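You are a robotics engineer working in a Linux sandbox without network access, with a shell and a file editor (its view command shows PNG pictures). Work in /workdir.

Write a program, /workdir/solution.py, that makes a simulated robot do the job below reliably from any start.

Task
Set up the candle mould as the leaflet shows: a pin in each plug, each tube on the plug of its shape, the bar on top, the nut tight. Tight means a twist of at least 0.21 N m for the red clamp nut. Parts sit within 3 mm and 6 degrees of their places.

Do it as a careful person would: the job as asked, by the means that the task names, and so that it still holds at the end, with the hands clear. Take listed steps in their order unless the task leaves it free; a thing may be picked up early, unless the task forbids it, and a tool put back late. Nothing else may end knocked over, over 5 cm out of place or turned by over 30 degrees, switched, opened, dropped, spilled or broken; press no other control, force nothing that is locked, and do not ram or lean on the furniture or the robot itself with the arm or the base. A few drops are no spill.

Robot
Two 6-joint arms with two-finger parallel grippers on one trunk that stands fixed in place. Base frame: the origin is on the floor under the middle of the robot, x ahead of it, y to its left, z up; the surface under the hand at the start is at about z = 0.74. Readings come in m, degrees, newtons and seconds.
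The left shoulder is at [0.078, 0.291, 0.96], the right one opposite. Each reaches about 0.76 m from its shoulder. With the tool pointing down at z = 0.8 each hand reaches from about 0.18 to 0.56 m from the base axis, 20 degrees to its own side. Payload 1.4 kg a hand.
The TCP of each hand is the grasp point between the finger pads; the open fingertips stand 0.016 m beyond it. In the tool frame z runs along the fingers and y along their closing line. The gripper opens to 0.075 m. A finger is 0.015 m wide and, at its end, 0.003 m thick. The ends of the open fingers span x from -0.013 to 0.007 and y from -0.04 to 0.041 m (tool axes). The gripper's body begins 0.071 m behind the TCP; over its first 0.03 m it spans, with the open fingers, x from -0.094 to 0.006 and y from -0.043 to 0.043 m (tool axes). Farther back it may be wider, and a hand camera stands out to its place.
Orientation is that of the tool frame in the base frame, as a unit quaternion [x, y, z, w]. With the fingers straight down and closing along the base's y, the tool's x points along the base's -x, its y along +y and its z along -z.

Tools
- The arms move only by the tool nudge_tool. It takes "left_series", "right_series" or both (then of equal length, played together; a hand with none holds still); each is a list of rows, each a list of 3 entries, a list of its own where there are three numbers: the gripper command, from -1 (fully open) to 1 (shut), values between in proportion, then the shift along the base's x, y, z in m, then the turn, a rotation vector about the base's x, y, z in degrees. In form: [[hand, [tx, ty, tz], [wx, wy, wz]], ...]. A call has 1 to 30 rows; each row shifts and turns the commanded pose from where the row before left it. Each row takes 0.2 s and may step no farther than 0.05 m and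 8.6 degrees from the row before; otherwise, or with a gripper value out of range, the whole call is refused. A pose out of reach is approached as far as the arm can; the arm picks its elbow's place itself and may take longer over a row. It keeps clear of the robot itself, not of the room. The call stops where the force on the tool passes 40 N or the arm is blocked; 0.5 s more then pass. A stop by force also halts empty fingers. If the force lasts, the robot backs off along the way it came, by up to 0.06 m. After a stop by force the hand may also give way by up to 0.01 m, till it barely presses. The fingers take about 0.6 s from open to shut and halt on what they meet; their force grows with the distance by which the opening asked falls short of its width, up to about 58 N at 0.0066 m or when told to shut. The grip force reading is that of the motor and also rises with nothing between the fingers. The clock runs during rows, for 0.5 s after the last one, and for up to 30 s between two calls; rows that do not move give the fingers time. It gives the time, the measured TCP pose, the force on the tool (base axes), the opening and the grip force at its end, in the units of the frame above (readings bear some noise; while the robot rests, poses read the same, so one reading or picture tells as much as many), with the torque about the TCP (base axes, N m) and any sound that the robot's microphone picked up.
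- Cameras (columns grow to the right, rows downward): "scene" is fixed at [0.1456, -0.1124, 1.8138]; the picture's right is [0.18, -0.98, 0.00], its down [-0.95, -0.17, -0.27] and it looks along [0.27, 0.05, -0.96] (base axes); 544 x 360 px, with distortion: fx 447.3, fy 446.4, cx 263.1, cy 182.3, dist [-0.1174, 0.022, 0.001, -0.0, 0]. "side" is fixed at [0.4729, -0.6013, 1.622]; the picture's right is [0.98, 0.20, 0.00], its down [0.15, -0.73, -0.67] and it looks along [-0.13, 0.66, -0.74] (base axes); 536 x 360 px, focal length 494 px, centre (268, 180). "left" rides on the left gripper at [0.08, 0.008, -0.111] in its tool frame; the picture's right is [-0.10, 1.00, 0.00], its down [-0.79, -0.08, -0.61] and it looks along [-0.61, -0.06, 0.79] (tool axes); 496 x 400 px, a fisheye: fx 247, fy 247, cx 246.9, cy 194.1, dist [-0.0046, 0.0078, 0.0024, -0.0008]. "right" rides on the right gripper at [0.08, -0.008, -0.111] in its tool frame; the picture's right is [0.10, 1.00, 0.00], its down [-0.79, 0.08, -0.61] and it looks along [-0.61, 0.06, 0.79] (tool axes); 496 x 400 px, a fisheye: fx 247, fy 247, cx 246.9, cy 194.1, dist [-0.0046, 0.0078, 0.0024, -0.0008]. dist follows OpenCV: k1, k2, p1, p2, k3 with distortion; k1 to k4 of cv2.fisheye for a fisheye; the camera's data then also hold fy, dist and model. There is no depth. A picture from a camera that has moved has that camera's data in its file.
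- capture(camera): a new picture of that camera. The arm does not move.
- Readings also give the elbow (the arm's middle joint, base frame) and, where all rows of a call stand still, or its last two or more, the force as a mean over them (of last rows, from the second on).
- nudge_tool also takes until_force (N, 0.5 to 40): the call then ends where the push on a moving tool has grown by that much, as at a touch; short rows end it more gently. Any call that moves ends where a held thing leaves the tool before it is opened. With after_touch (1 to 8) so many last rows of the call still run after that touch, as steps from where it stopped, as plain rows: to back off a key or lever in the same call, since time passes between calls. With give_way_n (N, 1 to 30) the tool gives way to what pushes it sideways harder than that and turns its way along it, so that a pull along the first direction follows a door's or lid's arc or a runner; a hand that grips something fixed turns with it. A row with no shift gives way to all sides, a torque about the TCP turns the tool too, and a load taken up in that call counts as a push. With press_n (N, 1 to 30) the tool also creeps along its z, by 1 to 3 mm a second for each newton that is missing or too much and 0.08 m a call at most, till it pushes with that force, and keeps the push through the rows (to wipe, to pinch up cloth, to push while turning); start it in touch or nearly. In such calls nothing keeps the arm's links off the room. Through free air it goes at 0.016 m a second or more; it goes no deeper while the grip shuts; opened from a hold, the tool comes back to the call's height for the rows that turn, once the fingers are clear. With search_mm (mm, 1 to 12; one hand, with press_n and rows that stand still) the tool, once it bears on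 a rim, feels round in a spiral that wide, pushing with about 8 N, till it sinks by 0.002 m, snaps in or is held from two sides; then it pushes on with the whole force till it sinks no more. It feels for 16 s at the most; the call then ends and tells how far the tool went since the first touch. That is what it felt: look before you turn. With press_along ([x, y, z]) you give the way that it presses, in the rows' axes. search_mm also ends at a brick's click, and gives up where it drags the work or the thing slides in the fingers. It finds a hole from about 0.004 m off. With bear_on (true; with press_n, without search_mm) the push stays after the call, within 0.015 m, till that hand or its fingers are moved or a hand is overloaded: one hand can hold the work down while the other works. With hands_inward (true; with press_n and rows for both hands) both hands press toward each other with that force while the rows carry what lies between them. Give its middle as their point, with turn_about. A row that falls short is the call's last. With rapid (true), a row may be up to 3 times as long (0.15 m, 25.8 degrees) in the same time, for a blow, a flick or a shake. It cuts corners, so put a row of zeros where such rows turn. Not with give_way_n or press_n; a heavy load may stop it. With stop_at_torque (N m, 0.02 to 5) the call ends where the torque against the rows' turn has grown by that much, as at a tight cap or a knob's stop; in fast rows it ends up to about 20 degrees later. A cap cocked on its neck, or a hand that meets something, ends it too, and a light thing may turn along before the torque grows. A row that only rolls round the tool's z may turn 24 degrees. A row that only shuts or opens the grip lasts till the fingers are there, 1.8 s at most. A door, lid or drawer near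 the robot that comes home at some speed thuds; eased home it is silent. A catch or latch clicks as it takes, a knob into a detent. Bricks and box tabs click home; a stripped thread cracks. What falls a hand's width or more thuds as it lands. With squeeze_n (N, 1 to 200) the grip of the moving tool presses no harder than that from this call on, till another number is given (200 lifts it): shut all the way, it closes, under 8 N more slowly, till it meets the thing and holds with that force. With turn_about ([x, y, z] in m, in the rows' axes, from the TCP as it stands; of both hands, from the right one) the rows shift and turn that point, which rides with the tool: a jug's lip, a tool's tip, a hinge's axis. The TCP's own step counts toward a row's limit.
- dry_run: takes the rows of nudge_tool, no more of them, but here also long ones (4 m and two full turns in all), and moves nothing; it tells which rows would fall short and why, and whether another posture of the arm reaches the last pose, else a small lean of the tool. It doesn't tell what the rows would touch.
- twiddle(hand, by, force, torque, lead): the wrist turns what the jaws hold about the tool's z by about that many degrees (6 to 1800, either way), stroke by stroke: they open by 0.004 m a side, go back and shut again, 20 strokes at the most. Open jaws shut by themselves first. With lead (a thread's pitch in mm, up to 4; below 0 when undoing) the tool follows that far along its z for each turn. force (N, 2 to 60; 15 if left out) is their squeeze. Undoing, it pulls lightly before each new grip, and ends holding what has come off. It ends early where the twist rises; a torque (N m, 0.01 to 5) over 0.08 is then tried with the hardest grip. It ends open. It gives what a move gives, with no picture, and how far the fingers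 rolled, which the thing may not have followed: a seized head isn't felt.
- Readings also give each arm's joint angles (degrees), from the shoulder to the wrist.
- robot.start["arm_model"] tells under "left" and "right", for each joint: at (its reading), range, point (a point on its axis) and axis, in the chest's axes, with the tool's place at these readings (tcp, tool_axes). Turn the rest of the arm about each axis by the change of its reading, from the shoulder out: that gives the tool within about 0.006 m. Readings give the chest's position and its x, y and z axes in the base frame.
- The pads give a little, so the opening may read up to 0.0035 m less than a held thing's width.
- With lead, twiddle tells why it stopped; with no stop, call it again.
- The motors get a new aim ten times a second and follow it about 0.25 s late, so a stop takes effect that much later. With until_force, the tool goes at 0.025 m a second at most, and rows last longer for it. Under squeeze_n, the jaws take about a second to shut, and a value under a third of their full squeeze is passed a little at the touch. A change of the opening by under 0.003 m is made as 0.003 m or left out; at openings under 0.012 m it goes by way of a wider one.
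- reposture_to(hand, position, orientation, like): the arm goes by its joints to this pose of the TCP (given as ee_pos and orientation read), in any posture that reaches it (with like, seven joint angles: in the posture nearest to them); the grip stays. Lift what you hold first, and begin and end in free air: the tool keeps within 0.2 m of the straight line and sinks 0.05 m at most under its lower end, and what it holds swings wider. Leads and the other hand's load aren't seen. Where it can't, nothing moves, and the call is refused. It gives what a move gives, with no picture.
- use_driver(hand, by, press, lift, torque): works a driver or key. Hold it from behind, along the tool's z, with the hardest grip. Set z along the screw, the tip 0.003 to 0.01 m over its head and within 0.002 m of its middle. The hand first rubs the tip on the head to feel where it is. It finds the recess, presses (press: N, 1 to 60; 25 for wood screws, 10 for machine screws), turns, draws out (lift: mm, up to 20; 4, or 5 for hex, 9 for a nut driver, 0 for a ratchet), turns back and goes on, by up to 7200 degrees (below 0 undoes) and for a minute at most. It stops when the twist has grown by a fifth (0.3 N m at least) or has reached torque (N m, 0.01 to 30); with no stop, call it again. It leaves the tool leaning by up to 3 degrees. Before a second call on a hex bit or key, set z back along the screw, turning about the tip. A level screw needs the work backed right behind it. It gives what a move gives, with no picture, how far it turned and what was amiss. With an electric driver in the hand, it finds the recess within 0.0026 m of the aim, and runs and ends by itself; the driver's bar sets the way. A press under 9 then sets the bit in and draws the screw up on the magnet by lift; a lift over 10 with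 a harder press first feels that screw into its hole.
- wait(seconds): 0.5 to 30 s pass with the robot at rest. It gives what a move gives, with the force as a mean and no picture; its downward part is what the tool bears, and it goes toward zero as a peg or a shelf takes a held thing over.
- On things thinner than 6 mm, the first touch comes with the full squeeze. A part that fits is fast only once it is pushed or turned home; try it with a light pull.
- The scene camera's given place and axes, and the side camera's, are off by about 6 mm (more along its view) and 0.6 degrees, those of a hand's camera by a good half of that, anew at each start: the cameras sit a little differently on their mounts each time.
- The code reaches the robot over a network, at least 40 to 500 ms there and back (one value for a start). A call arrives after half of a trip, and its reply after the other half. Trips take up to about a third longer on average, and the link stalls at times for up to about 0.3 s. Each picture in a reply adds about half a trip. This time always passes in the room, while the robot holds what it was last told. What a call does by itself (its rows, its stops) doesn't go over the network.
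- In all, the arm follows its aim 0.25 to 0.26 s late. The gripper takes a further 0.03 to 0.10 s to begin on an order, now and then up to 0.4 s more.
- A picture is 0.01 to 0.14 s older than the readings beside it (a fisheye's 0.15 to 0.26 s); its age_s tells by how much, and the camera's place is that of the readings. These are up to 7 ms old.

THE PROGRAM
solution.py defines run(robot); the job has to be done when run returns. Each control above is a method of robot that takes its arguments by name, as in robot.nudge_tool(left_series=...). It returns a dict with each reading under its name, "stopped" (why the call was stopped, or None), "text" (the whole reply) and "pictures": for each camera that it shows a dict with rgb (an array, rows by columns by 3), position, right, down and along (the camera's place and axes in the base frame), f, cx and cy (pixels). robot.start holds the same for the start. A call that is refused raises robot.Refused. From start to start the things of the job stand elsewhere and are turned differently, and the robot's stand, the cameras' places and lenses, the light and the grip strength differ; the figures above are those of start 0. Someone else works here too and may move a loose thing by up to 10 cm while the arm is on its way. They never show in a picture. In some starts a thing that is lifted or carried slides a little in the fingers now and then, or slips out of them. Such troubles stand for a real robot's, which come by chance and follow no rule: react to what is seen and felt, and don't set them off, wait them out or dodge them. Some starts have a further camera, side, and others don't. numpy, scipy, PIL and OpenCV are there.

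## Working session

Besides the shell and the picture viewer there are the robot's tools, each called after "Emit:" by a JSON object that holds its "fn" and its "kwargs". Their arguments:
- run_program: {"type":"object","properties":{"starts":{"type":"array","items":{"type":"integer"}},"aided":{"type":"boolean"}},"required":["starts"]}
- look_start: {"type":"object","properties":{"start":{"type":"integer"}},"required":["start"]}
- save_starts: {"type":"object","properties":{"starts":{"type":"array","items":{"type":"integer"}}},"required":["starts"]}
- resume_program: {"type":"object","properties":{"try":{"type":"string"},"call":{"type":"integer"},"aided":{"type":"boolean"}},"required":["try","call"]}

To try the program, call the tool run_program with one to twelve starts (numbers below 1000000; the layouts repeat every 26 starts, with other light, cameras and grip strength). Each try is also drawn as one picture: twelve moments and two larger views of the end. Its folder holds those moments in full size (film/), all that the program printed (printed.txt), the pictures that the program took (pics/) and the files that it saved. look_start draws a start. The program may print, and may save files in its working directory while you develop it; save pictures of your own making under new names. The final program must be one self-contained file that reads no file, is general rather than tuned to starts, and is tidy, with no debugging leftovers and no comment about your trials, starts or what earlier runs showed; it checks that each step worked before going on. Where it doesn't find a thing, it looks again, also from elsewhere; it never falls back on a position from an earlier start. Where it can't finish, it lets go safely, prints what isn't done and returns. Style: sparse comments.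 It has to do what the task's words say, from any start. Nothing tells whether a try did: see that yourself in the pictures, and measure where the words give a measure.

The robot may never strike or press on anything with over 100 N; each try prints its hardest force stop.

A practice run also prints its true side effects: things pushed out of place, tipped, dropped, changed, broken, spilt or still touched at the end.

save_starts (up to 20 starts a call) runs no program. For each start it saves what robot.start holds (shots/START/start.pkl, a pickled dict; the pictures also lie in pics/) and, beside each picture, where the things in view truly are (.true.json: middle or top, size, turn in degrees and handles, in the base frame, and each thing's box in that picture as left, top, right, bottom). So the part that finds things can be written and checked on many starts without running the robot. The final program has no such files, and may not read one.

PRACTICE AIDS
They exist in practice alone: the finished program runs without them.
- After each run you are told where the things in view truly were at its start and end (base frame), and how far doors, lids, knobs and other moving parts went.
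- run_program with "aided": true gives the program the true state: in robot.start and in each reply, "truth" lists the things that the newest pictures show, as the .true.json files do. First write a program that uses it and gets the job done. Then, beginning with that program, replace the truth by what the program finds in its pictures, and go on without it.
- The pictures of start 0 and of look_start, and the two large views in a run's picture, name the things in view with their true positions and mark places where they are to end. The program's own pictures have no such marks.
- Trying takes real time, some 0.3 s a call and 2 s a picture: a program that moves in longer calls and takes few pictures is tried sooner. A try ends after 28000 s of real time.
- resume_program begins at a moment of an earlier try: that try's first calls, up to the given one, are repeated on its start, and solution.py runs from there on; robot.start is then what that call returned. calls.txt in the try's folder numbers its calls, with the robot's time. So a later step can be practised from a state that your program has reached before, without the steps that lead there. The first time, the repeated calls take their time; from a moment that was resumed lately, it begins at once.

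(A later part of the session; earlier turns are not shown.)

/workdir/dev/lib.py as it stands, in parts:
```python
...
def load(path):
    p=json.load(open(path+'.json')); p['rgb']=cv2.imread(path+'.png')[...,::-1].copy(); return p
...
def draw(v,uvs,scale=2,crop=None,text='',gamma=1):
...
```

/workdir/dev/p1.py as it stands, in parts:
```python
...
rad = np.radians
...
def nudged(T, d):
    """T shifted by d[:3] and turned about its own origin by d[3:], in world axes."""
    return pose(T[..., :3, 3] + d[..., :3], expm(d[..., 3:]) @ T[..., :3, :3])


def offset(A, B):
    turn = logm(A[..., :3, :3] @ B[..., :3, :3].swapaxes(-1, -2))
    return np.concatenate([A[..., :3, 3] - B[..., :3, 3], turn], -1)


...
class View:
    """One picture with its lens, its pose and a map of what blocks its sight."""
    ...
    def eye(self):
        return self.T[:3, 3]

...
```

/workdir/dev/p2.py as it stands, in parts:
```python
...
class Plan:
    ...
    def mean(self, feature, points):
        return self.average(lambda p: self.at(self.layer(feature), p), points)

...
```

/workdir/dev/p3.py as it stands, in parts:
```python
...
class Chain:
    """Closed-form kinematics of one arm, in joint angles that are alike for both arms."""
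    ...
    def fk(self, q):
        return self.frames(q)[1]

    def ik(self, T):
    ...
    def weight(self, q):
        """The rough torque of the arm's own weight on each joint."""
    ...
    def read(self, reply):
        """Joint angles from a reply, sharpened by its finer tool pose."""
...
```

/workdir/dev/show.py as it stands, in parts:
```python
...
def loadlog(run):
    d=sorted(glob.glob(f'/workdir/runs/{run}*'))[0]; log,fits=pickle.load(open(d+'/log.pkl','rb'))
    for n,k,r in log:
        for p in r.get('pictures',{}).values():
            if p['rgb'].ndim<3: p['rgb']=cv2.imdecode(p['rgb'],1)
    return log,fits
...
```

Emit:
{"fn": "run_program", "kwargs": {"starts": [8,0,2], "aided": true}}

```text
start 8: the program ran to its end; ended at 502 s after 283 calls; force stops 0; side effects: mould nut is still touched; picture: runs/010_start8/film.png
truly, at the start (base frame, m): wick pin middle [0.364, -0.192, 0.793], turned -102.0 degrees; wick pin middle [0.399, -0.199, 0.793], turned -102.0 degrees; wick pin middle [0.434, -0.207, 0.793], turned -102.0 degrees; wick pin middle [0.47, -0.214, 0.793], turned -102.0 degrees; round mould tube middle [0.432, 0.268, 0.775], turned 111.0 degrees; square mould tube middle [0.552, 0.245, 0.775], turned -58.0 degrees; oval mould tube middle [0.553, 0.171, 0.775], turned -105.0 degrees; hexagonal mould tube middle [0.351, 0.221, 0.775], turned -87.0 degrees; wick bar middle [0.352, 0.035, 0.745], turned -83.0 degrees; red clamp nut middle [0.541, -0.261, 0.747], turned 30.0 degrees; orange ring tile middle [0.349, -0.477, 0.754], turned -82.0 degrees; green ring tile middle [0.349, -0.389, 0.754], turned -98.0 degrees; indigo ring tile middle [0.349, -0.565, 0.754], turned -82.0 degrees; yellow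 ring tile middle [0.423, -0.477, 0.754], turned -98.0 degrees; teal ring tile middle [0.423, -0.389, 0.754], turned -86.0 degrees; magenta ring tile middle [0.423, -0.565, 0.754], turned -98.0 degrees
truly, at the end (base frame, m): wick pin middle [0.478, -0.105, 0.805], turned -60.0 degrees; wick pin middle [0.48, 0.039, 0.805], turned -75.0 degrees; wick pin middle [0.48, 0.094, 0.805], turned -92.0 degrees; round mould tube middle [0.48, 0.095, 0.795], turned 23.0 degrees; square mould tube middle [0.48, 0.039, 0.795], turned -90.0 degrees; oval mould tube middle [0.48, -0.049, 0.795], turned -89.0 degrees; hexagonal mould tube middle [0.48, -0.105, 0.795], turned -91.0 degrees; wick bar middle [0.48, -0.005, 0.846], turned -91.0 degrees; red clamp nut middle [0.542, -0.261, 0.802], turned 29.0 degrees; wick pin block middle [0.415, -0.203, 0.753], turned -103.0 degrees; red ring tile middle [0.571, -0.389, 0.754], turned -86.0 degrees; violet ring tile middle [0.497, -0.389, 0.754], turned -90.0 degrees; teal ring tile middle [0.423, -0.389, 0.754], turned -86.0 degrees; blue ring tile middle [0.571, -0.477, 0.754], turned -94.0 degrees; lime ring tile middle [0.497, -0.477, 0.754], turned -90.0 degrees; green ring tile middle [0.349, -0.389, 0.754], turned -98.0 degrees
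^
  File "solution.py", line 1366, in set_nut
    self.grasp = grasp = self.pick(self.nut, pose((0, 0, Base.PLATE + 0.08)), 0.04)
                         ~~~~~~~~~^^^^^^^^^^^^^^^^^^^^^^^^^^^^^^^^^^^^^^^^^^^^^^^^^
  File "solution.py", line 1296, in pick
    self.see_load(hand, hand.look(), grasp)
    ~~~~~~~~~~~~~^^^^^^^^^^^^^^^^^^^^^^^^^^
  File "solution.py", line 1239, in see_load
    raise Trouble('the %s is not in the fingers' % part.name)
<run_path>.Trouble: the nut is not in the fingers

start 0: the program ran to its end; ended at 362 s after 177 calls; force stops 0; side effects: mould square is still touched; picture: runs/010_start0/film.png
truly, at the start (base frame, m): wick pin middle [0.395, -0.145, 0.793], turned -57.0 degrees; wick pin middle [0.425, -0.126, 0.793], turned -57.0 degrees; wick pin middle [0.455, -0.106, 0.793], turned -57.0 degrees; wick pin middle [0.485, -0.087, 0.793], turned -57.0 degrees; round mould tube middle [0.568, 0.186, 0.775], turned 140.0 degrees; square mould tube middle [0.353, 0.316, 0.775], turned 22.0 degrees; oval mould tube middle [0.565, 0.085, 0.775], turned -101.0 degrees; hexagonal mould tube middle [0.517, 0.406, 0.775], turned 115.0 degrees; wick bar middle [0.331, 0.132, 0.745], turned 83.0 degrees; red clamp nut middle [0.558, -0.028, 0.747], turned -121.0 degrees; indigo ring tile middle [0.349, -0.415, 0.754], turned -82.0 degrees; orange ring tile middle [0.349, -0.327, 0.754], turned -82.0 degrees; magenta ring tile middle [0.423, -0.415, 0.754], turned -98.0 degrees; candle mould base middle [0.48, 0.145, 0.796], turned -90.0 degrees; yellow ring tile middle [0.423, -0.327, 0.754], turned -98.0 degrees; green ring tile middle [0.349, -0.239, 0.754], turned -98.0 degrees
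truly, at the end (base frame, m): wick pin middle [0.481, 0.044, 0.805], turned -45.0 degrees; wick pin middle [0.478, 0.1, 0.805], turned -54.0 degrees; wick pin middle [0.48, 0.188, 0.805], turned -30.0 degrees; wick pin middle [0.482, 0.244, 0.805], turned -31.0 degrees; round mould tube middle [0.568, 0.186, 0.775], turned 140.0 degrees; square mould tube middle [0.345, 0.315, 0.809], turned 21.0 degrees; oval mould tube middle [0.565, 0.085, 0.775], turned -101.0 degrees; hexagonal mould tube middle [0.517, 0.406, 0.775], turned 115.0 degrees; wick bar middle [0.331, 0.132, 0.745], turned 83.0 degrees; red clamp nut middle [0.558, -0.028, 0.747], turned -121.0 degrees; candle mould base middle [0.48, 0.145, 0.796], turned -90.0 degrees; indigo ring tile middle [0.349, -0.415, 0.754], turned -82.0 degrees; orange ring tile middle [0.349, -0.327, 0.754], turned -82.0 degrees; magenta ring tile middle [0.423, -0.415, 0.754], turned -98.0 degrees; leaflet middle [0.711, 0.145, 0.873], turned -90.0 degrees; yellow ring tile middle [0.423, -0.327, 0.754], turned -98.0 degrees
recent call last):
  File "solution.py", line 1456, in run
    f(*a)
    ~^^^^
  File "solution.py", line 1354, in set_tube
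    grasp = self.pick(self.tubes[k], pose((Base.SEATS[k], 0, Base.PLATE)), 0.105)
  File "solution.py", line 1296, in pick
    self.see_load(hand, hand.look(), grasp)
    ~~~~~~~~~~~~~^^^^^^^^^^^^^^^^^^^^^^^^^^
  File "solution.py", line 1239, in see_load
    raise Trouble('the %s is not in the fingers' % part.name)
<run_path>.Trouble: the square tube is not in the fingers

start 2: the program ran to its end; ended at 206 s after 110 calls; force stops 0; side effects: none; picture: runs/010_start2/film.png
truly, at the start (base frame, m): wick pin middle [0.38, -0.137, 0.793], turned -91.0 degrees; wick pin middle [0.416, -0.138, 0.793], turned -91.0 degrees; wick pin middle [0.452, -0.139, 0.793], turned -91.0 degrees; wick pin middle [0.488, -0.14, 0.793], turned -91.0 degrees; round mould tube middle [0.436, 0.225, 0.775], turned -139.0 degrees; square mould tube middle [0.642, 0.305, 0.775], turned 155.0 degrees; oval mould tube middle [0.561, 0.245, 0.775], turned -8.0 degrees; hexagonal mould tube middle [0.485, 0.305, 0.775], turned -118.0 degrees; wick bar middle [0.374, 0.048, 0.745], turned 98.0 degrees; red clamp nut middle [0.607, -0.093, 0.747], turned -137.0 degrees; orange ring tile middle [0.399, -0.427, 0.754], turned -82.0 degrees; indigo ring tile middle [0.399, -0.515, 0.754], turned -82.0 degrees; green ring tile middle [0.399, -0.339, 0.754], turned -98.0 degrees; yellow ring tile middle [0.473, -0.427, 0.754], turned -98.0 degrees; magenta ring tile middle [0.473, -0.515, 0.754], turned -98.0 degrees; teal ring tile middle [0.473, -0.339, 0.754], turned -86.0 degrees
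truly, at the end (base frame, m): wick pin middle [0.529, -0.055, 0.805], turned -75.0 degrees; wick pin middle [0.531, 0.002, 0.805], turned -60.0 degrees; wick pin middle [0.53, 0.09, 0.805], turned -92.0 degrees; wick pin middle [0.489, -0.141, 0.793], turned -91.0 degrees; round mould tube middle [0.436, 0.225, 0.775], turned -139.0 degrees; square mould tube middle [0.642, 0.305, 0.775], turned 155.0 degrees; oval mould tube middle [0.561, 0.245, 0.775], turned -8.0 degrees; hexagonal mould tube middle [0.485, 0.305, 0.775], turned -118.0 degrees; wick bar middle [0.374, 0.048, 0.745], turned 98.0 degrees; red clamp nut middle [0.607, -0.093, 0.747], turned -137.0 degrees; wick pin block middle [0.434, -0.137, 0.753], turned -91.0 degrees; candle mould base middle [0.53, 0.045, 0.796], turned -90.0 degrees; teal ring tile middle [0.473, -0.339, 0.754], turned -86.0 degrees; violet ring tile middle [0.547, -0.339, 0.754], turned -90.0 degrees; green ring tile middle [0.399, -0.339, 0.754], turned -98.0 degrees; red ring tile middle [0.621, -0.339, 0.754], turned -86.0 degrees
p = self.pick(pin, pose((Base.SEATS[k], 0, Base.PLUG_TOP - depth)), depth + 0.03)
  File "solution.py", line 1274, in pick
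    self.sight(hand, part)
    ~~~~~~~~~~^^^^^^^^^^^^
  File "solution.py", line 1253, in sight
    self.note(thing, self.locate(view, thing, thing.T[:2, 3], 0.13))
    ~~~~~~~~~^^^^^^^^^^^^^^^^^^^^^^^^^^^^^^^^^^^^^^^^^^^^^^^^^^^^^^^
  File "solution.py", line 1183, in note
    raise Trouble('the %s was not found' % part.name)
<run_path>.Trouble: the pin block was not found
```

```bash
cd /workdir; grep -v "fit pin block\|settled" runs/010_start8/trace.txt | sed -n '/step 5/,$p' | cut -c1-150
```

```text
[131 237s] ==== step 5 set_tube [1]
[131 237s] choose square tube cost 2.4 left tilt 30
[134 247s]   gap 58.0 -> 58.1 force 0.1
[136 252s]     fit square tube q 0.70 sup 61 [ 1.4 -1.4 -0.3 -0.1 -0.3  2.7]
[136 252s]     fit square tube q 0.19 sup 15 [ 0.7  0.9  0.1  0.1 -0.1 -2.8]
[137 254s]    line True [-0.1  0.4 -0.3  0.6  0.2  0.3]
[138 254s]     fit square tube q 0.67 sup 59 [ 0.6 -1.4  0.  -0.2 -0.2  2.3]
[138 254s]     fit square tube q 0.15 sup 13 [ 0.1  0.4 -0.1  0.1 -0.1 -1.3]
[138 254s]     fit square tube q 0.27 sup 23 [11.1  6.5 -0.3 -0.2  0.  -7.5]
[139 257s]    line True [-1.6  0.3 -1.1  0.6 -0.1  0.3]
[140 258s]    line True [ 1.9 -0.4  1.8  0.4 -0.7 -0.2]
[141 260s]    line True [-2.   0.1 -0.   0.4  0.3  0. ]
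[142 262s]    line True [-0.2  0.   0.1  0.4 -0.1  0. ]
[143 263s]   gap 0.0 -> 41.4 force 27.1
[144 266s]    line True [ -4.6   0.3 -10.2   0.    1.4   0. ]
[145 268s]    line True [-5.1  0.1 -9.8  0.   1.4  0. ]
[146 268s]     fit square tube q 0.71 sup 46 [-0.1  0.1 -0.8 -0.4  0.1  0.8]
[148 272s]     fit square tube q 0.75 sup 51 [ 0.1 -0.2 -0.4  0.3 -0.3  0.1]
[148 272s]     fit base q 0.70 sup 35 [-0.4  1.2 -0.1  0.   0.   0.1]
[148 272s]  check [ -0.9  -1.  104.8  -0.1  -0.2  -0.3] gap 0.0414 hold [ 0.4  0.1  1.2 -0.4  0.  -0.8]
[149 276s]    line True [ 0.2  1.6  0.4  0.5 -0.3  0.4]
[150 276s]     fit square tube q 0.70 sup 47 [-0.1 -0.1 -0.4  0.3 -0.2 -0.4]
[150 276s]     fit base q 0.39 sup 18 [-0.5  1.2 -0.1  0.  -0.  -0. ]
[150 276s]     fit base q 0.40 sup 18 [-0.6  1.4  0.   0.1 -0.  -0. ]
[150 276s]  check [ 0.1 -0.7 25.8 -0.4 -0.8  0.1] gap 0.0414 hold [ 0.2 -0.1  1.8 -0.3  0.4 -0.4]
[151 277s]    line True [ 2.4  0.5  1.5  0.1 -0.2  0.1]
[152 279s]    line True [-0.9  0.4 -0.9 -0.   0.4  0. ]
[153 281s]    line True [-0.5 -1.9 -2.8 -0.2  0.9 -0.1]
[153 281s]  push to 9.0 [-1.9  0.5  6.2  0.9  0.2 -0.1] F [0.3, 0.5, -1.5]
[154 283s]    line True [ 0.3 -2.1  5.9 -0.4  0.5 -0.1]
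[154 283s]  push to -6.0 [-2.1 -0.3 -0.1  0.5  0.4 -0.1] F [1.9, 0.1, 1.9]
[157 286s]   gap 49.0 -> 48.6 force 0.0
[158 289s]    line True [ 0.6 -0.4  1.3 -0.2 -0.2 -0. ]
[159 289s]     fit base q 0.58 sup 35 [-0.6 -1.5 -0.1  0.1 -0.1 -0. ]
[159 289s] ==== step 6 set_tube [2]
[159 289s] choose oval tube cost 2.9 left tilt 35
[160 291s]   gap 53.0 -> 52.4 force 0.0
[162 295s]     fit oval tube q 0.61 sup 54 [ 2.1 -0.6 -0.6  0.2 -0.3 -6.5]
[162 295s]     fit oval tube q 0.13 sup 11 [ 2.3  1.7  0.3  0.1 -0.  -1.6]
[163 297s]    line True [ 0.3 -1.1  1.2 -0.2 -0.1  0.1]
[164 297s]     fit oval tube q 0.62 sup 55 [ 2.7 -0.5 -0.5  0.1 -0.1 -6.7]
[164 297s]     fit oval tube q 0.17 sup 15 [14.  -2.6  0.5  0.2  0.   0.2]
[165 300s]    line True [-1.   0.  -0.7  0.2  0.1 -0.1]
[166 302s]   gap 0.0 -> 36.1 force 27.2
[167 304s]    line True [-2.7  0.2 -5.2  0.2  0.8 -0. ]
[168 306s]    line True [-3.1  0.9 -3.9  0.2  0.9 -0. ]
[169 306s]     fit oval tube q 0.74 sup 51 [ 0.9 -0.5 -0.4  0.   0.3  0.3]
[171 312s]     fit oval tube q 0.71 sup 50 [-0.   0.  -0.3 -0.   0.4  0.3]
[171 312s]     fit base q 0.66 sup 69 [ 0.4  0.2  0.7 -0.1  0.1  0.4]
[171 312s]  check [ -2.2   2.5 101.9   0.5  -0.2  -0.2] gap 0.0361 hold [-2.2 -0.1  1.6 -0.3  0.7 -0.6]
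[172 316s]    line True [-0.6  0.3 -0.   0.3 -0.2  0.2]
[173 316s]     fit oval tube q 0.69 sup 48 [-0.2  0.  -0.   0.   0.1  0.2]
[173 316s]     fit base q 0.56 sup 63 [0.7 0.8 0.6 0.  0.1 0.1]
[173 316s]  check [-0.4  1.5 26.1 -0.2 -0.3  0.3] gap 0.0361 hold [-2.1 -0.2  1.5 -0.4  0.8 -0.7]
[174 317s]    line True [-0.2  0.3 -0.8  0.7 -0.2  0.2]
[175 319s]    line True [-0.2  0.2  0.5  0.3 -0.6  0.1]
[175 319s]  push to 9.0 [ 0.2  0.2  9.5 -0.6 -0.3  0.1] F [-1.4, 0.8, -1.3]
[176 322s]    line True [ 0.8 -0.4  6.   0.4 -0.6  0.1]
[176 322s]  push to -6.0 [-0.4 -0.8 -0.  -0.6 -0.4  0.1] F [-4.6, 4.2, 0.7]
[179 325s]   gap 44.0 -> 44.1 force 0.0
[180 328s]    line True [ 2.2 -2.1  3.9 -0.7 -0.7 -0.1]
[181 328s]     fit base q 0.65 sup 51 [-0.5  0.3  0.  -0.1  0.1 -0. ]
[181 328s] ==== step 7 set_tube [0]
[181 328s] choose round tube cost 1.6 left tilt 20
[182 329s]   gap 62.0 -> 62.3 force 0.1
[184 334s]     fit round tube q 0.53 sup 47 [ 0.4  0.8 -0.   0.2 -0.3  2.1]
[184 334s]     fit round tube q 0.71 sup 12 [-1.8  4.1 -0.3  0.1 -0.1 -0.4]
[184 334s]     fit round tube q 0.07 sup 6 [ 1.3  2.8 -0.  -0.   0.  -0. ]
[185 336s]    line True [-1.3  0.  -0.6 -0.2  0.3 -0.2]
[186 336s]     fit round tube q 0.45 sup 40 [-0.2  0.3 -0.6  0.3 -0.2 -0.5]
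[186 336s]     fit round tube q 0.59 sup 12 [-0.1  1.6 -0.1  0.1 -0.1  0.2]
[186 336s]     fit round tube q 0.17 sup 10 [ 0.3 -0.6  0.2 -0.  -0.  -0.3]
[187 338s]    line True [-0.4  0.3  0.3 -0.3 -0.4 -0.2]
[188 340s]    line True [ 0.4 -0.2 -1.9 -0.3 -0.1  0.1]
[189 342s]   gap 0.0 -> 46.0 force 27.3
[190 344s]    line True [-0.8  0.4  0.5  0.   0.4  0.1]
[191 346s]    line True [-1.9  0.1  0.4 -0.   0.  -0. ]
[192 346s]     fit round tube q 0.64 sup 43 [ 1.1  0.6  0.2  0.6  0.4 -0.1]
[194 351s]     fit round tube q 0.58 sup 39 [-0.3  0.3  0.1  0.4  0.2 -0.1]
[194 351s]     fit base q 0.57 sup 27 [ 0.2 -1.2 -0.2 -0.  -0.  -0.3]
[194 351s]  check [  2.6   0.7 103.2   0.4  -0.4   0. ] gap 0.046 hold [-1.9 -0.1 -1.6 -0.4  0.8  0.4]
[195 355s]    line True [ 0.5  0.6  0.2 -0.4 -0.2  0.1]
[196 355s]     fit round tube q 0.60 sup 40 [ 0.2  0.7  1.8 -1.  -0.3 -0. ]
[196 355s]     fit base q 0.30 sup 9 [ 0.4  0.5 -0.4 -0.1  0.  -0. ]
[196 355s]     fit base q 0.30 sup 10 [ 0.4  0.6 -0.4 -0.   0.  -0.1]
[196 355s]  check [ 1.3 -0.7 28.  -0.5  1.4  0.1] gap 0.046 hold [-0.8 -0.2 -3.9 -0.6 -0.3  0.5]
[197 357s]    line True [ 3.3 -0.2  0.1 -0.2 -0.3  0.1]
[198 359s]    line True [ 0.5 -1.   0.1 -0.4  0.2  0. ]
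[199 360s]    line True [-2.8  1.7 -1.1  0.2  0.8  0.1]
[200 362s]    line True [ 0.6 -0.1 -0.3 -0.3  0.   0.1]
[201 364s]    line True [-0.3  0.3  0.4  0.   0.6  0.1]
[201 364s]  push to 9.0 [ 0.3  0.3  9.4  0.6 -0.   0.1] F [-2.9, 1.8, 0.2]
[202 366s]    line True [-0.   0.3  6.4 -0.3 -0.2  0.1]
[202 366s]  push to -6.0 [ 0.3  0.   0.4 -0.2  0.3  0.1] F [3.7, -1.3, 2.8]
[205 369s]   gap 53.0 -> 52.8 force 0.0
[206 372s]    line True [-1.8  0.8  0.   0.   0.1 -0. ]
[207 372s]     fit base q 0.57 sup 18 [-0.3  0.4 -0.7 -0.  -0.  -0.1]
[207 372s] ==== step 8 set_tube [3]
[207 372s] choose hexagonal tube cost 2.1 right tilt 35
[210 382s]   gap 59.0 -> 59.7 force 0.0
[213 392s]     fit hexagonal tube q 0.61 sup 46 [-0.3 -0.1  1.   0.3  0.1 -2.4]
[213 392s]     fit hexagonal tube q 0.12 sup 9 [-0.1  2.7 -0.1 -0.   0.  -3.7]
[214 394s]    line True [ 0.6 -1.8 -0.3 -0.2  0.3  0.2]
[215 394s]     fit hexagonal tube q 0.60 sup 46 [-1.6 -2.   1.6  0.3  0.  -1.6]
[215 394s]     fit hexagonal tube q 0.10 sup 8 [-4.7  0.5  0.3  0.   0.   1. ]
[216 395s]    line True [0.5 0.1 0.2 0.5 0.2 0.2]
[217 398s]    line True [-0.9 -0.9  1.2  0.2  0.4  0.3]
[218 399s]    line True [-0.5 -1.1 -4.3 -0.1  0.6  0.2]
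[219 401s]    line True [0.6 1.3 0.4 0.3 0.3 0.2]
[220 402s]    line True [-1.2 -1.8 -2.7 -0.4  0.7  0.3]
[221 404s]   gap 0.0 -> 42.6 force 26.9
[222 406s]    line True [-1.5 -2.7 -3.2 -0.8  0.4  0. ]
[223 408s]    line True [-1.5 -2.5 -3.3 -0.9  0.4  0.2]
[224 408s]     fit hexagonal tube q 0.57 sup 34 [ 0.2  0.3  1.   0.6 -0.3 -0. ]
[226 414s]     fit hexagonal tube q 0.60 sup 35 [ 0.1 -0.   0.2  0.3 -0.3 -0.1]
[226 414s]     fit base q 0.55 sup 24 [-0.6  1.3 -0.4  0.   0.1  0. ]
[226 414s]  check [ -0.2   2.1 100.8  -0.    0.3   0.2] gap 0.0426 hold [-3.3  0.  -2.4  0.2 -1.1 -0. ]
[227 417s]    line True [ 2.8  0.8  2.2 -0.1 -0.4  0. ]
[228 419s]    line True [-0.7 -0.1 -0.5 -0.2  0.1 -0.1]
[229 419s]     fit hexagonal tube q 0.56 sup 33 [-0.1 -0.3  0.  -0.2  0.1 -0.1]
[229 419s]     fit base q 0.41 sup 12 [ 0.3 -0.7 -0.1  0.1  0.  -0.1]
[229 419s]     fit base q 0.41 sup 13 [ 0.3 -0.8 -0.   0.  -0.  -0.1]
[229 419s]  check [ 0.3  0.9 25.2  0.3  0.5 -0.1] gap 0.0426 hold [-3.2  0.  -2.5  0.3 -0.9  0.1]
[230 421s]    line True [ 1.1  0.1  0.3 -0.5  0.1  0.1]
[231 422s]    line True [-1.   0.1  0.1 -0.5  0.6 -0.2]
[232 424s]    line True [-0.5 -0.   0.2 -0.5  0.5 -0.1]
[233 426s]    line True [-0.2 -0.2  0.6 -0.3 -0.2 -0.1]
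[233 426s]  push to 9.0 [-0.2  0.2  9.6 -0.2  0.3 -0.1] F [0.3, -0.5, 1.8]
[234 428s]    line True [ 0.1  0.2  5.5 -0.5  0.2  0. ]
[234 428s]  push to -6.0 [ 0.2 -0.1 -0.5  0.2  0.5  0. ] F [-7.2, -2.6, 2.2]
[237 431s]   gap 50.0 -> 49.8 force 0.1
[238 434s]    line True [ 3.5  0.9  6.8  0.4 -1.  -0.1]
[239 434s]     fit base q 0.89 sup 7 [-0.9 -0.9 -0.3 -0.  -0.  -0. ]
[239 434s] ==== step 9 set_bar []
[239 434s] choose bar cost 3.1 right tilt 25
[240 436s]   gap 34.0 -> 33.4 force 0.1
[242 440s]     fit bar q 0.71 sup 65 [ 0.1 -0.2 -0.   0.4  0.   0.9]
[242 440s]     fit bar q 0.56 sup 43 [-0.9  1.6 -1.   0.  -0.  -1.3]
[242 440s]     fit bar q 0.39 sup 44 [-3.8  2.5 -0.6  0.1 -0.   3.1]
[243 442s]    line True [ 0.  -1.2 -0.4 -0.1  0.3 -0.1]
[244 442s]     fit bar q 0.67 sup 64 [-0.6 -0.4  0.1  0.6  0.   0.6]
[244 442s]     fit bar q 0.48 sup 40 [ 1.3 -1.6 -0.9  0.3  0.   0.7]
[244 442s]     fit bar q 0.35 sup 39 [-2.9 -0.5 -0.3  0.2  0.   2.9]
[245 445s]    line True [ 0.1  0.7 -0.1 -0.3  0.3  0.2]
[246 446s]   gap 0.0 -> 17.1 force 54.9
[247 448s]    line True [-1.9 -1.  -3.4 -0.2  0.2  0. ]
[248 450s]    line True [-1.8 -1.9 -3.4 -0.3  0.3 -0. ]
[249 450s]     fit bar q 0.55 sup 45 [-0.2  0.3  0.2  0.5  0.1 -0.1]
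[251 454s]     fit bar q 0.62 sup 50 [ 0.1 -0.3  0.3 -0.3  0.1  0.1]
[251 454s]     fit base q 0.51 sup 5 [1.8 0.3 0.1 0.  0.  0.2]
[251 454s]  check [-2.   2.  43.3  0.4  0.7 -0.3] gap 0.0171 hold [ 0.3  0.1 -0.8 -0.  -0.3  0.1]
[252 456s]    line True [-1.   0.3 -3.2 -0.3  0.2 -0.1]
[253 456s]     fit bar q 0.70 sup 57 [-0.  -0.1  0.1 -0.   0.1  0. ]
[253 456s]     fit base q 0.59 sup 9 [-0.3 -0.  -0.2  0.  -0.   0.1]
[253 456s]  check [ 0.2  0.8 29.1  0.3  0.3 -0.2] gap 0.0171 hold [ 0.4  0.1 -0.9 -0.1 -0.2  0.1]
[254 458s]    line True [-1.   0.2 -1.9 -0.4  0.2 -0. ]
[255 459s]    line True [-0.3 -0.4 -0.7 -0.6 -0.1  0.1]
[256 462s]    line True [ 0.4  1.9  4.7 -0.  -0.5  0.1]
[256 462s]  push to 15.0 [ 1.9 -0.5 19.7 -0.5  0.   0.1] F [4.7, 2.0, 1.1]
[257 462s]     fit bar q 0.71 sup 57 [-0.  -0.   0.  -0.   0.1 -0. ]
[257 462s]     fit base q 0.48 sup 7 [-0.4 -0.  -0.4 -0.  -0.  -0. ]
[257 462s]     fit base q 0.49 sup 7 [-0.4 -0.  -0.4 -0.  -0.  -0. ]
[257 462s]  check [ 1.9 -0.8 19.9 -0.4 -0.   0.1] gap 0.0171 hold [ 0.4  0.1 -0.9 -0.1 -0.2  0.1]
[258 464s]    line True [ 0.   0.7 -0.3 -0.3 -0.2  0.1]
[259 464s]     fit bar q 0.69 sup 56 [ 0.   0.  -0.   0.   0.1 -0. ]
[259 464s]     fit base q 0.53 sup 9 [ 0.   0.4 -0.3  0.  -0.   0.1]
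[259 464s]  check [ 0.4 -0.  31.6 -0.1  0.3 -0. ] gap 0.0171 hold [ 0.4  0.1 -0.9 -0.2 -0.3  0.2]
[260 465s]    line True [-0.3  0.6 -1.5 -0.3 -0.1 -0.1]
[261 467s]    line True [ 1.   1.2  4.4 -0.1 -0.6 -0.1]
[261 467s]  push to 15.0 [ 1.2 -1.  19.4 -0.6  0.1 -0.1] F [5.1, 2.9, 1.4]
[262 467s]     fit bar q 0.73 sup 59 [-0.   0.   0.   0.   0.1 -0. ]
[262 467s]     fit base q 0.49 sup 7 [ 0.1  0.  -0.4  0.  -0.  -0.1]
[262 467s]     fit base q 0.50 sup 7 [ 0.1  0.  -0.3  0.  -0.  -0.1]
[262 467s]  check [ 1.2 -0.8 19.5 -0.5  0.1 -0. ] gap 0.0171 hold [ 0.4  0.1 -0.9 -0.3 -0.3  0.2]
[263 469s]    line True [-1.2 -0.6 -1.9 -0.6  0.  -0.1]
[264 469s]     fit bar q 0.68 sup 55 [-0.   0.1 -0.1  0.   0.1  0. ]
[264 469s]     fit base q 0.53 sup 8 [-0.2 -0.  -0.3 -0.  -0.  -0. ]
[264 469s]  check [-0.6  1.1 30.   0.1  0.5 -0. ] gap 0.0171 hold [ 0.3  0.1 -0.8 -0.3 -0.3  0.2]
[265 471s]    line True [-0.4  0.1 -0.2 -0.4 -0.1 -0. ]
[266 473s]    line True [-0.2  0.2  2.5 -0.4 -0.3 -0. ]
[266 473s]  push to 15.0 [ 0.2  0.2 17.5 -0.3  0.4 -0. ] F [4.1, 1.2, 1.8]
[267 476s]    line True [ 1.4  0.3 14.9 -0.4 -0.9 -0.1]
[267 476s]  push to -6.0 [ 0.3 -1.4  8.9 -0.9  0.4 -0.1] F [1.4, 0.5, 5.7]
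[270 479s]   gap 25.0 -> 25.1 force 0.1
[271 482s]    line True [ 3.2  2.1  7.5  0.6 -0.9 -0. ]
[272 482s]     fit base q 0.50 sup 9 [ 0.2  0.5 -0.2  0.  -0.  -0. ]
[272 482s]     fit base q 0.50 sup 9 [ 0.3  1.  -0.3  0.  -0.   0. ]
[272 482s] ==== step 10 set_nut []
[272 482s] choose nut cost 4.1 right tilt 25
[273 485s]   gap 48.0 -> 47.9 force 0.0
[275 490s]     fit nut q 0.56 sup 29 [ 1.2  0.1 -0.4 -0.   0.   0.6]
[275 490s]     fit nut q 0.21 sup 11 [-2.7 -0.4  0.6 -0.1 -0.   0.1]
[275 490s]     fit nut q 0.06 sup 3 [ 1.6 -5.2  0.7  0.  -0.   0. ]
[276 492s]    line True [ 0.7  0.4 -0.1 -0.3 -0.3  0. ]
[277 492s]     fit nut q 0.38 sup 20 [ 1.2 -0.7 -0.1  0.  -0.   0.2]
[277 492s]     fit nut q 0.17 sup 9 [ 1.3 -1.4 -0.   0.   0.  -0. ]
[277 492s]     fit nut q 0.09 sup 5 [ 2.3 -5.7  1.1 -0.   0.   0. ]
[278 494s]    line True [-0.5 -0.1 -2.8 -0.3  0.5  0. ]
[279 496s]    line True [-0.7  0.1  0.1 -0.3  0.5  0. ]
[280 498s]   gap 0.0 -> 29.6 force 27.5
[281 500s]    line True [ 0.5  0.5  1.4  0.  -0.2  0.1]
[282 502s]    line True [-0.2 -0.   2.6 -0.   0.  -0. ]
[283 502s]     fit nut q 0.18 sup 6 [ 1.3 -0.1  1.6 -0.   0.2 -0. ]
```

```bash
cd /workdir/dev; python3 show.py 010_start8 251 253 257 268 272 283 -z 1.15
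```

```text
(no output)
```

View /tmp/a.png

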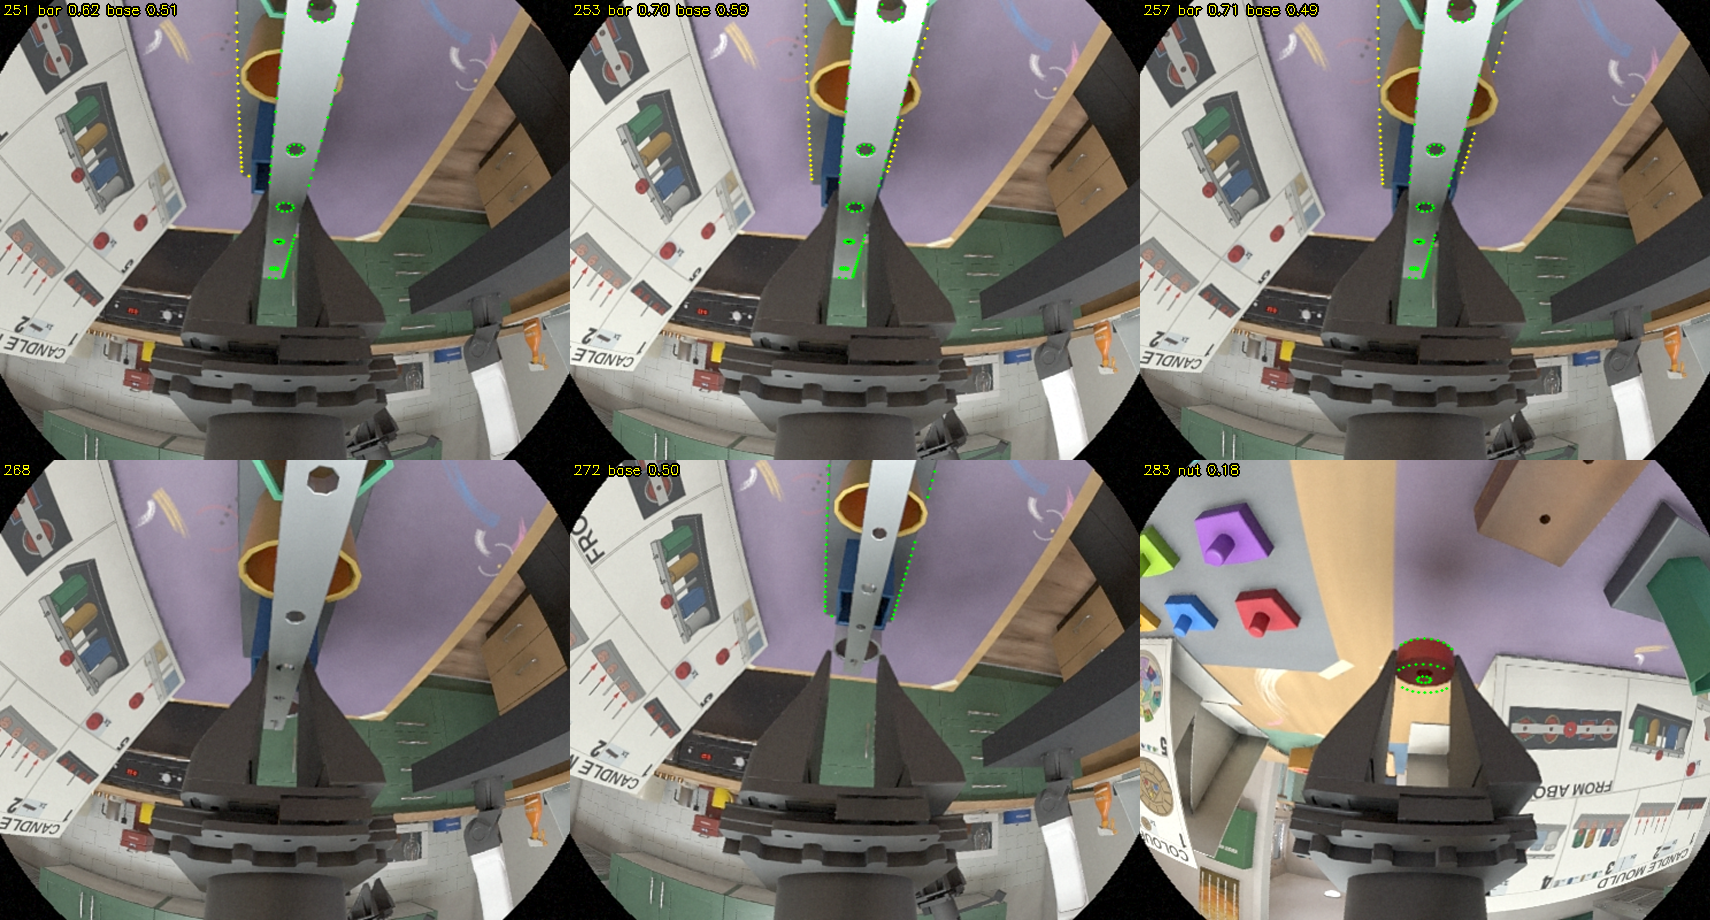

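```bash
cd /workdir/dev; cat > z1.py <<'E'
from show import *
log,fits=loadlog('010_start8'); ims=[]
def V(c): return View(list(log[c][2]['pictures'].values())[0])
ims=[draw(V(268),[],4,(260,70,90,140),'268',.7),draw(V(268),[],4,(250,190,90,140),'268',.7),draw(V(272),[],4,(255,110,90,140),'272',.7),draw(V(239),[],4,(250,130,90,140),'239',.7)]
ims2=[]
for c,n in((275,'nut'),(277,'nut'),(283,'nut')):
    uv=sorted([(t,u) for k,name,u,t in fits if k==c and name==n],key=lambda a:a[0])[-1][1]; m=uv.mean(0)
    ims2.append(draw(V(c),[(uv,(0,255,0))],6,(m[0],m[1],80,70),str(c),.6))
cv2.imwrite('/tmp/a.png',np.vstack([np.hstack(ims),np.hstack(ims2)]))
E
python3 z1.py; ls ../runs/010_start8/film/
```

```text
00_0s.png
01_14s.png
02_42s.png
03_76s.png
04_101s.png
05_128s.png
06_169s.png
07_214s.png
08_272s.png
09_340s.png
10_421s.png
11_502s.png
```

View /tmp/a.png

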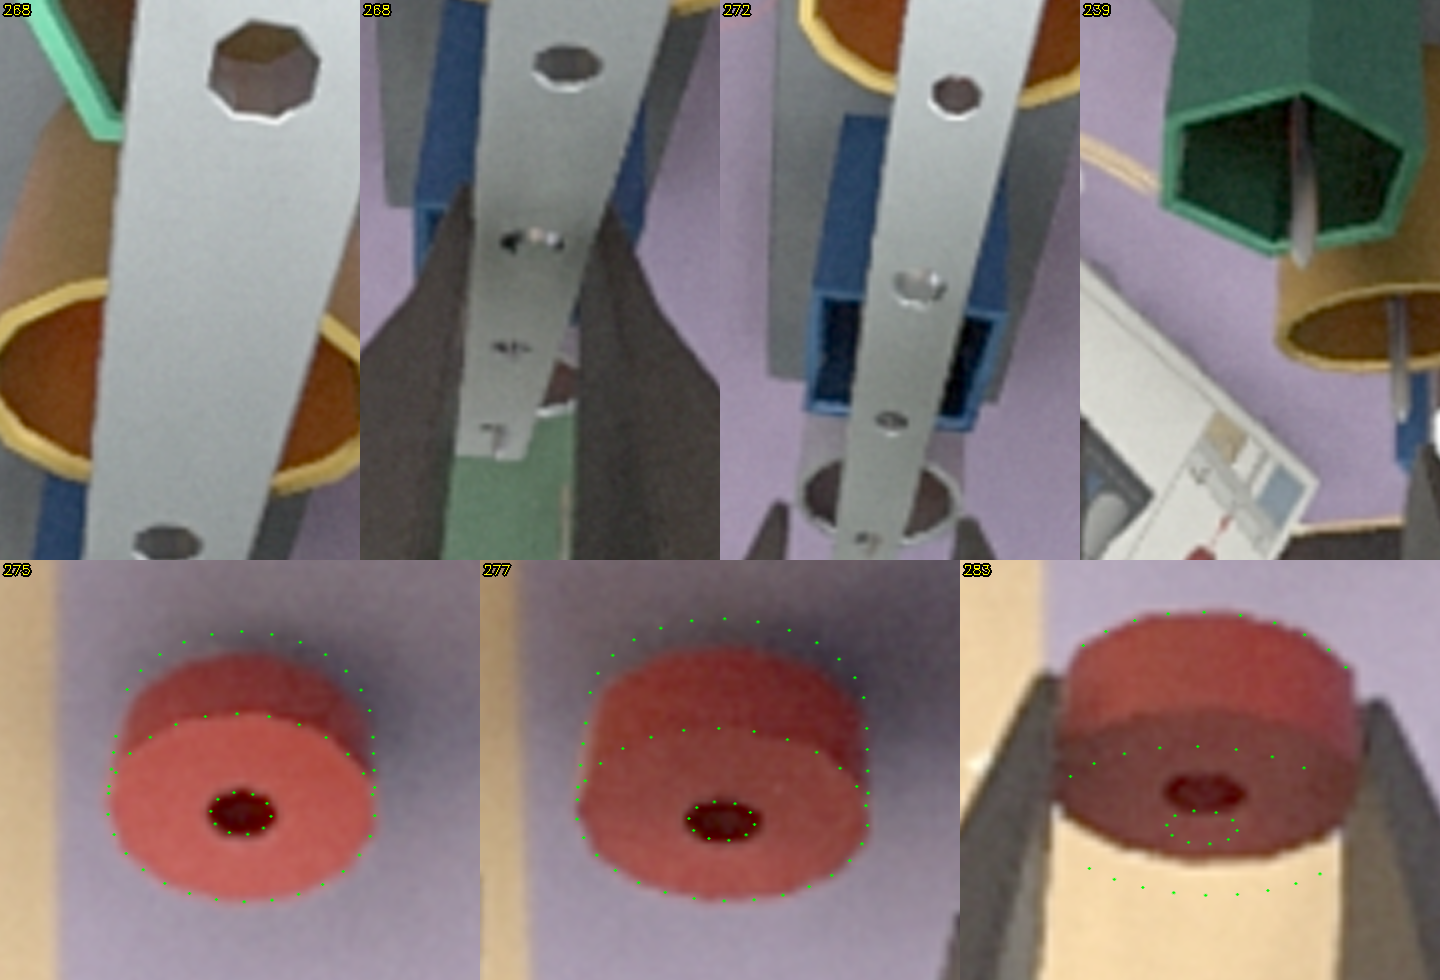

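```bash
cd /workdir/dev; cat > z2.py <<'E'
from show import *
for run in ('010_start8','010_start0','010_start2','007'):
    log,fits=loadlog(run); last={}
    print(run)
    for i,(n,k,r) in enumerate(log):
        if n=='capture':
            T=r.get('truth',[])
            if i==3 and run=='007': print(T[0], [t for t in T if 'pin' in t['name']][:1])
            s=sorted((tuple(t['centre']),tuple(t['size'])) for t in T if t['name']=='wick pin' and 0.8<t['centre'][2]<0.807)
            b=[t['centre'] for t in T if 'base' in t['name']]
            if s and s!=last and i%2==0: print(i,b,s)
            last=s
E
python3 z2.py | cut -c1-330 | awk 'NR%3==1 || /^0|name/'
```

```text
010_start8
102 [[0.48, -0.005, 0.796]] [((0.478, -0.105, 0.805), (0.004, 0.004, 0.09)), ((0.479, -0.048, 0.805), (0.004, 0.004, 0.09)), ((0.482, 0.039, 0.805), (0.004, 0.004, 0.09))]
194 [[0.48, -0.005, 0.796]] [((0.479, -0.048, 0.805), (0.004, 0.004, 0.09)), ((0.479, 0.094, 0.805), (0.004, 0.004, 0.09)), ((0.482, 0.039, 0.805), (0.004, 0.004, 0.09))]
262 [[0.48, -0.005, 0.796]] [((0.478, -0.105, 0.805), (0.004, 0.004, 0.09)), ((0.479, 0.095, 0.805), (0.004, 0.004, 0.09)), ((0.482, 0.04, 0.805), (0.004, 0.004, 0.09))]
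272 [[0.48, -0.005, 0.796]] [((0.478, -0.105, 0.805), (0.004, 0.004, 0.09)), ((0.48, 0.039, 0.805), (0.004, 0.004, 0.09)), ((0.48, 0.094, 0.805), (0.004, 0.004, 0.09))]
010_start0
166 [[0.48, 0.145, 0.796]] [((0.478, 0.1, 0.805), (0.004, 0.004, 0.09)), ((0.48, 0.188, 0.805), (0.004, 0.004, 0.09)), ((0.481, 0.044, 0.805), (0.004, 0.004, 0.09)), ((0.482, 0.244, 0.805), (0.004, 0.004, 0.09))]
010_start2
007
{'name': 'wick pin', 'centre': [0.364, -0.192, 0.793], 'size': [0.004, 0.004, 0.09], 'yaw': -102.0, 'tilt': 2, 'foot_top_z': [0.748, 0.838]} [{'name': 'wick pin', 'centre': [0.364, -0.192, 0.793], 'size': [0.004, 0.004, 0.09], 'yaw': -102.0, 'tilt': 2, 'foot_top_z': [0.748, 0.838]}]
178 [[0.48, -0.005, 0.796]] [((0.479, 0.094, 0.805), (0.004, 0.004, 0.09)), ((0.48, 0.038, 0.805), (0.004, 0.004, 0.09)), ((0.481, -0.048, 0.805), (0.004, 0.004, 0.09))]
```

```bash
cd /workdir/dev; cat > z2.py <<'E'
from show import *
for run in sys.argv[1:]:
    log,fits=loadlog(run); last={}
    print(run)
    for i,(n,k,r) in enumerate(log):
        if n=='capture':
            for t in r.get('truth',[]):
                if t['name']=='wick pin' and 0.8<t['centre'][2]<0.807:
                    key=round(t['centre'][1]/.02); v=(t['centre'][:2],t.get('tilt'))
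                    if last.get(key)!=v: print(' ',i,v)
                    last[key]=v
E
python3 z2.py 010_start8 010_start0 010_start2 007 | cut -c1-60 | paste - - - ; python3 - <<'E'
import pickle
log,f=pickle.load(open('/workdir/runs/010_start8/log.pkl','rb'))
for c in (268,272,283): print([t for t in log[c][2]['truth'] if 'tile' not in t['name'] and ('bar' in t['name'] or 'nut' in t['name'] or 'base' in t['name'])])
E
```

```text
010_start8	  52 ([0.48, -0.105], 0)	  56 ([0.478, -0.105], 3)
  75 ([0.481, -0.049], 1)	  79 ([0.479, -0.048], 2)	  102 ([0.482, 0.039], 2)
  127 ([0.48, 0.095], 0)	  131 ([0.479, 0.094], 2)	  177 ([0.482, 0.039], 3)
  257 ([0.479, 0.095], 2)	  259 ([0.479, 0.094], 3)	  262 ([0.482, 0.04], 4)
  262 ([0.479, 0.095], 1)	  264 ([0.48, 0.04], 2)	  264 ([0.479, 0.095], 2)
  268 ([0.479, -0.105], 2)	  268 ([0.48, 0.039], 0)	  268 ([0.48, 0.094], 1)
  272 ([0.478, -0.105], 3)	010_start0	  61 ([0.48, 0.046], 1)
  65 ([0.481, 0.044], 2)	  101 ([0.48, 0.101], 1)	  105 ([0.478, 0.1], 3)
  131 ([0.481, 0.189], 2)	  135 ([0.48, 0.188], 1)	  162 ([0.482, 0.245], 3)
  166 ([0.482, 0.244], 3)	010_start2	  55 ([0.53, -0.055], 1)
  59 ([0.529, -0.055], 2)	  79 ([0.532, 0.002], 3)	  83 ([0.531, 0.002], 3)
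  103 ([0.531, 0.09], 1)	  107 ([0.53, 0.09], 1)	007
  69 ([0.48, -0.105], 1)	  73 ([0.48, -0.106], 2)	  106 ([0.481, -0.049], 2)
  110 ([0.481, -0.048], 2)	  137 ([0.481, 0.039], 1)	  141 ([0.48, 0.038], 2)
  169 ([0.48, 0.095], 1)	  173 ([0.479, 0.094], 3)	
[{'name': 'wick bar', 'centre': [0.481, -0.005, 0.846], 'size': [0.256, 0.018, 0.01], 'yaw': -90.0, 'tilt': 5, 'foot_top_z': [0.83, 0.862]}, {'name': 'red clamp nut', 'centre': [0.541, -0.261, 0.747], 'size': [0.032, 0.032, 0.015], 'yaw': 30.0, 'tilt': 0, 'foot_top_z': [0.74, 0.755]}, {'name': 'candle mould base', 'centre': [0.48, -0.005, 0.796], 'size': [0.27, 0.08, 0.112], 'yaw': -90.0, 'tilt': 0, 'foot_top_z': [0.74, 0.852]}]
[{'name': 'wick bar', 'centre': [0.48, -0.005, 0.846], 'size': [0.256, 0.018, 0.01], 'yaw': -91.0, 'tilt': 5, 'foot_top_z': [0.829, 0.862]}, {'name': 'red clamp nut', 'centre': [0.541, -0.261, 0.747], 'size': [0.032, 0.032, 0.015], 'yaw': 30.0, 'tilt': 0, 'foot_top_z': [0.74, 0.755]}, {'name': 'candle mould base', 'centre': [0.48, -0.005, 0.796], 'size': [0.27, 0.08, 0.112], 'yaw': -90.0, 'tilt': 0, 'foot_top_z': [0.74, 0.852]}]
[{'name': 'wick bar', 'centre': [0.48, -0.005, 0.846], 'size': [0.256, 0.018, 0.01], 'yaw': -91.0, 'tilt': 5, 'foot_top_z': [0.829, 0.862]}, {'name': 'red clamp nut', 'centre': [0.542, -0.261, 0.802], 'size': [0.032, 0.032, 0.015], 'yaw': 29.0, 'tilt': 0, 'foot_top_z': [0.795, 0.81]}]
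```

```bash
cd /workdir/dev; cat > k1.py <<'E'
from show import *
np.set_printoptions(precision=2)
for run in ('010_start8','010_start0','010_start2'):
  log,fits=loadlog(run); st=log[0][2]
  for s in('left','right'):
    ch=Chain(st,s); aim=ch.fk(ch.read(st)); L=[];Tq=[];G=[]
    for i,(n,k,rep) in enumerate(log):
        if n!='nudge_tool' or s+'_series' not in k: continue
        for g,t,w in k[s+'_series']: aim=nudged(aim,np.r_[t,rad(w)])
        q=ch.read(rep); J=offset(ch.fk(q+1e-6*np.eye(6)),ch.fk(q)).T/1e-6
        L.append(ch.ik(aim)-q); Tq.append(J.T@np.r_[rep[s+'_ft_force'],rep[s+'_wrist_torque']]); G.append(ch.weight(q))
    L,Tq,G=map(np.array,(L,Tq,G))
    if len(L)<25: continue
    out=[]
    for j in range(6):
        A=np.c_[L[:,j],np.ones(len(L)),G[:,j]]; c=np.linalg.lstsq(A,Tq[:,j],rcond=None)[0]; out.append('%6.1f %5.2f %5.2f (%.2f/%.2f)'%(*c,(A@c-Tq[:,j]).std(),Tq[:,j].std()))
    print(run,s,len(L),' | '.join(out))
E
python3 k1.py
```

```text
010_start8 left 64  -48.0  0.00  0.00 (0.23/0.28) |  -19.7 -0.11  0.02 (0.65/0.70) |  -46.7 -0.57  0.13 (0.77/0.90) |    1.4  0.11 -0.04 (0.63/0.63) |   -0.1  0.03  0.20 (0.11/0.12) |   -2.2 -0.00  0.00 (0.09/0.09)
010_start8 right 135  -30.2 -0.04  0.00 (0.26/0.28) |  -29.4  0.02 -0.01 (0.71/0.81) |  -69.6  0.02  0.01 (0.67/0.98) |    7.6 -0.24  0.50 (0.63/0.64) |   -1.9 -0.00  0.14 (0.10/0.10) |   -2.9  0.00  0.00 (0.08/0.08)
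010_start0 left 63  -33.8 -0.05  0.00 (0.26/0.28) |  -12.4 -0.60  0.06 (0.66/0.70) |  -70.3  0.81 -0.19 (0.56/0.94) |   25.2  0.15 -0.20 (0.60/0.66) |   -7.1  0.01 -1.14 (0.11/0.12) |   -1.7 -0.01  0.00 (0.06/0.06)
010_start0 right 63  -35.0 -0.02  0.00 (0.23/0.25) |  -17.6  0.20 -0.03 (0.76/0.80) |  -71.3  0.56 -0.11 (0.80/1.04) |   -5.1 -0.36  0.44 (0.73/0.73) |    1.9 -0.01 -0.03 (0.09/0.09) |   -6.4 -0.01  0.00 (0.07/0.08)
010_start2 right 64  -35.7  0.01  0.00 (0.23/0.24) |  -43.6 -0.27  0.03 (0.71/0.87) |  -74.5  0.74 -0.13 (0.55/0.93) |   20.0  0.84 -0.71 (0.49/0.55) |   -1.7 -0.01  0.22 (0.09/0.09) |   -5.4  0.00  0.00 (0.06/0.07)
```

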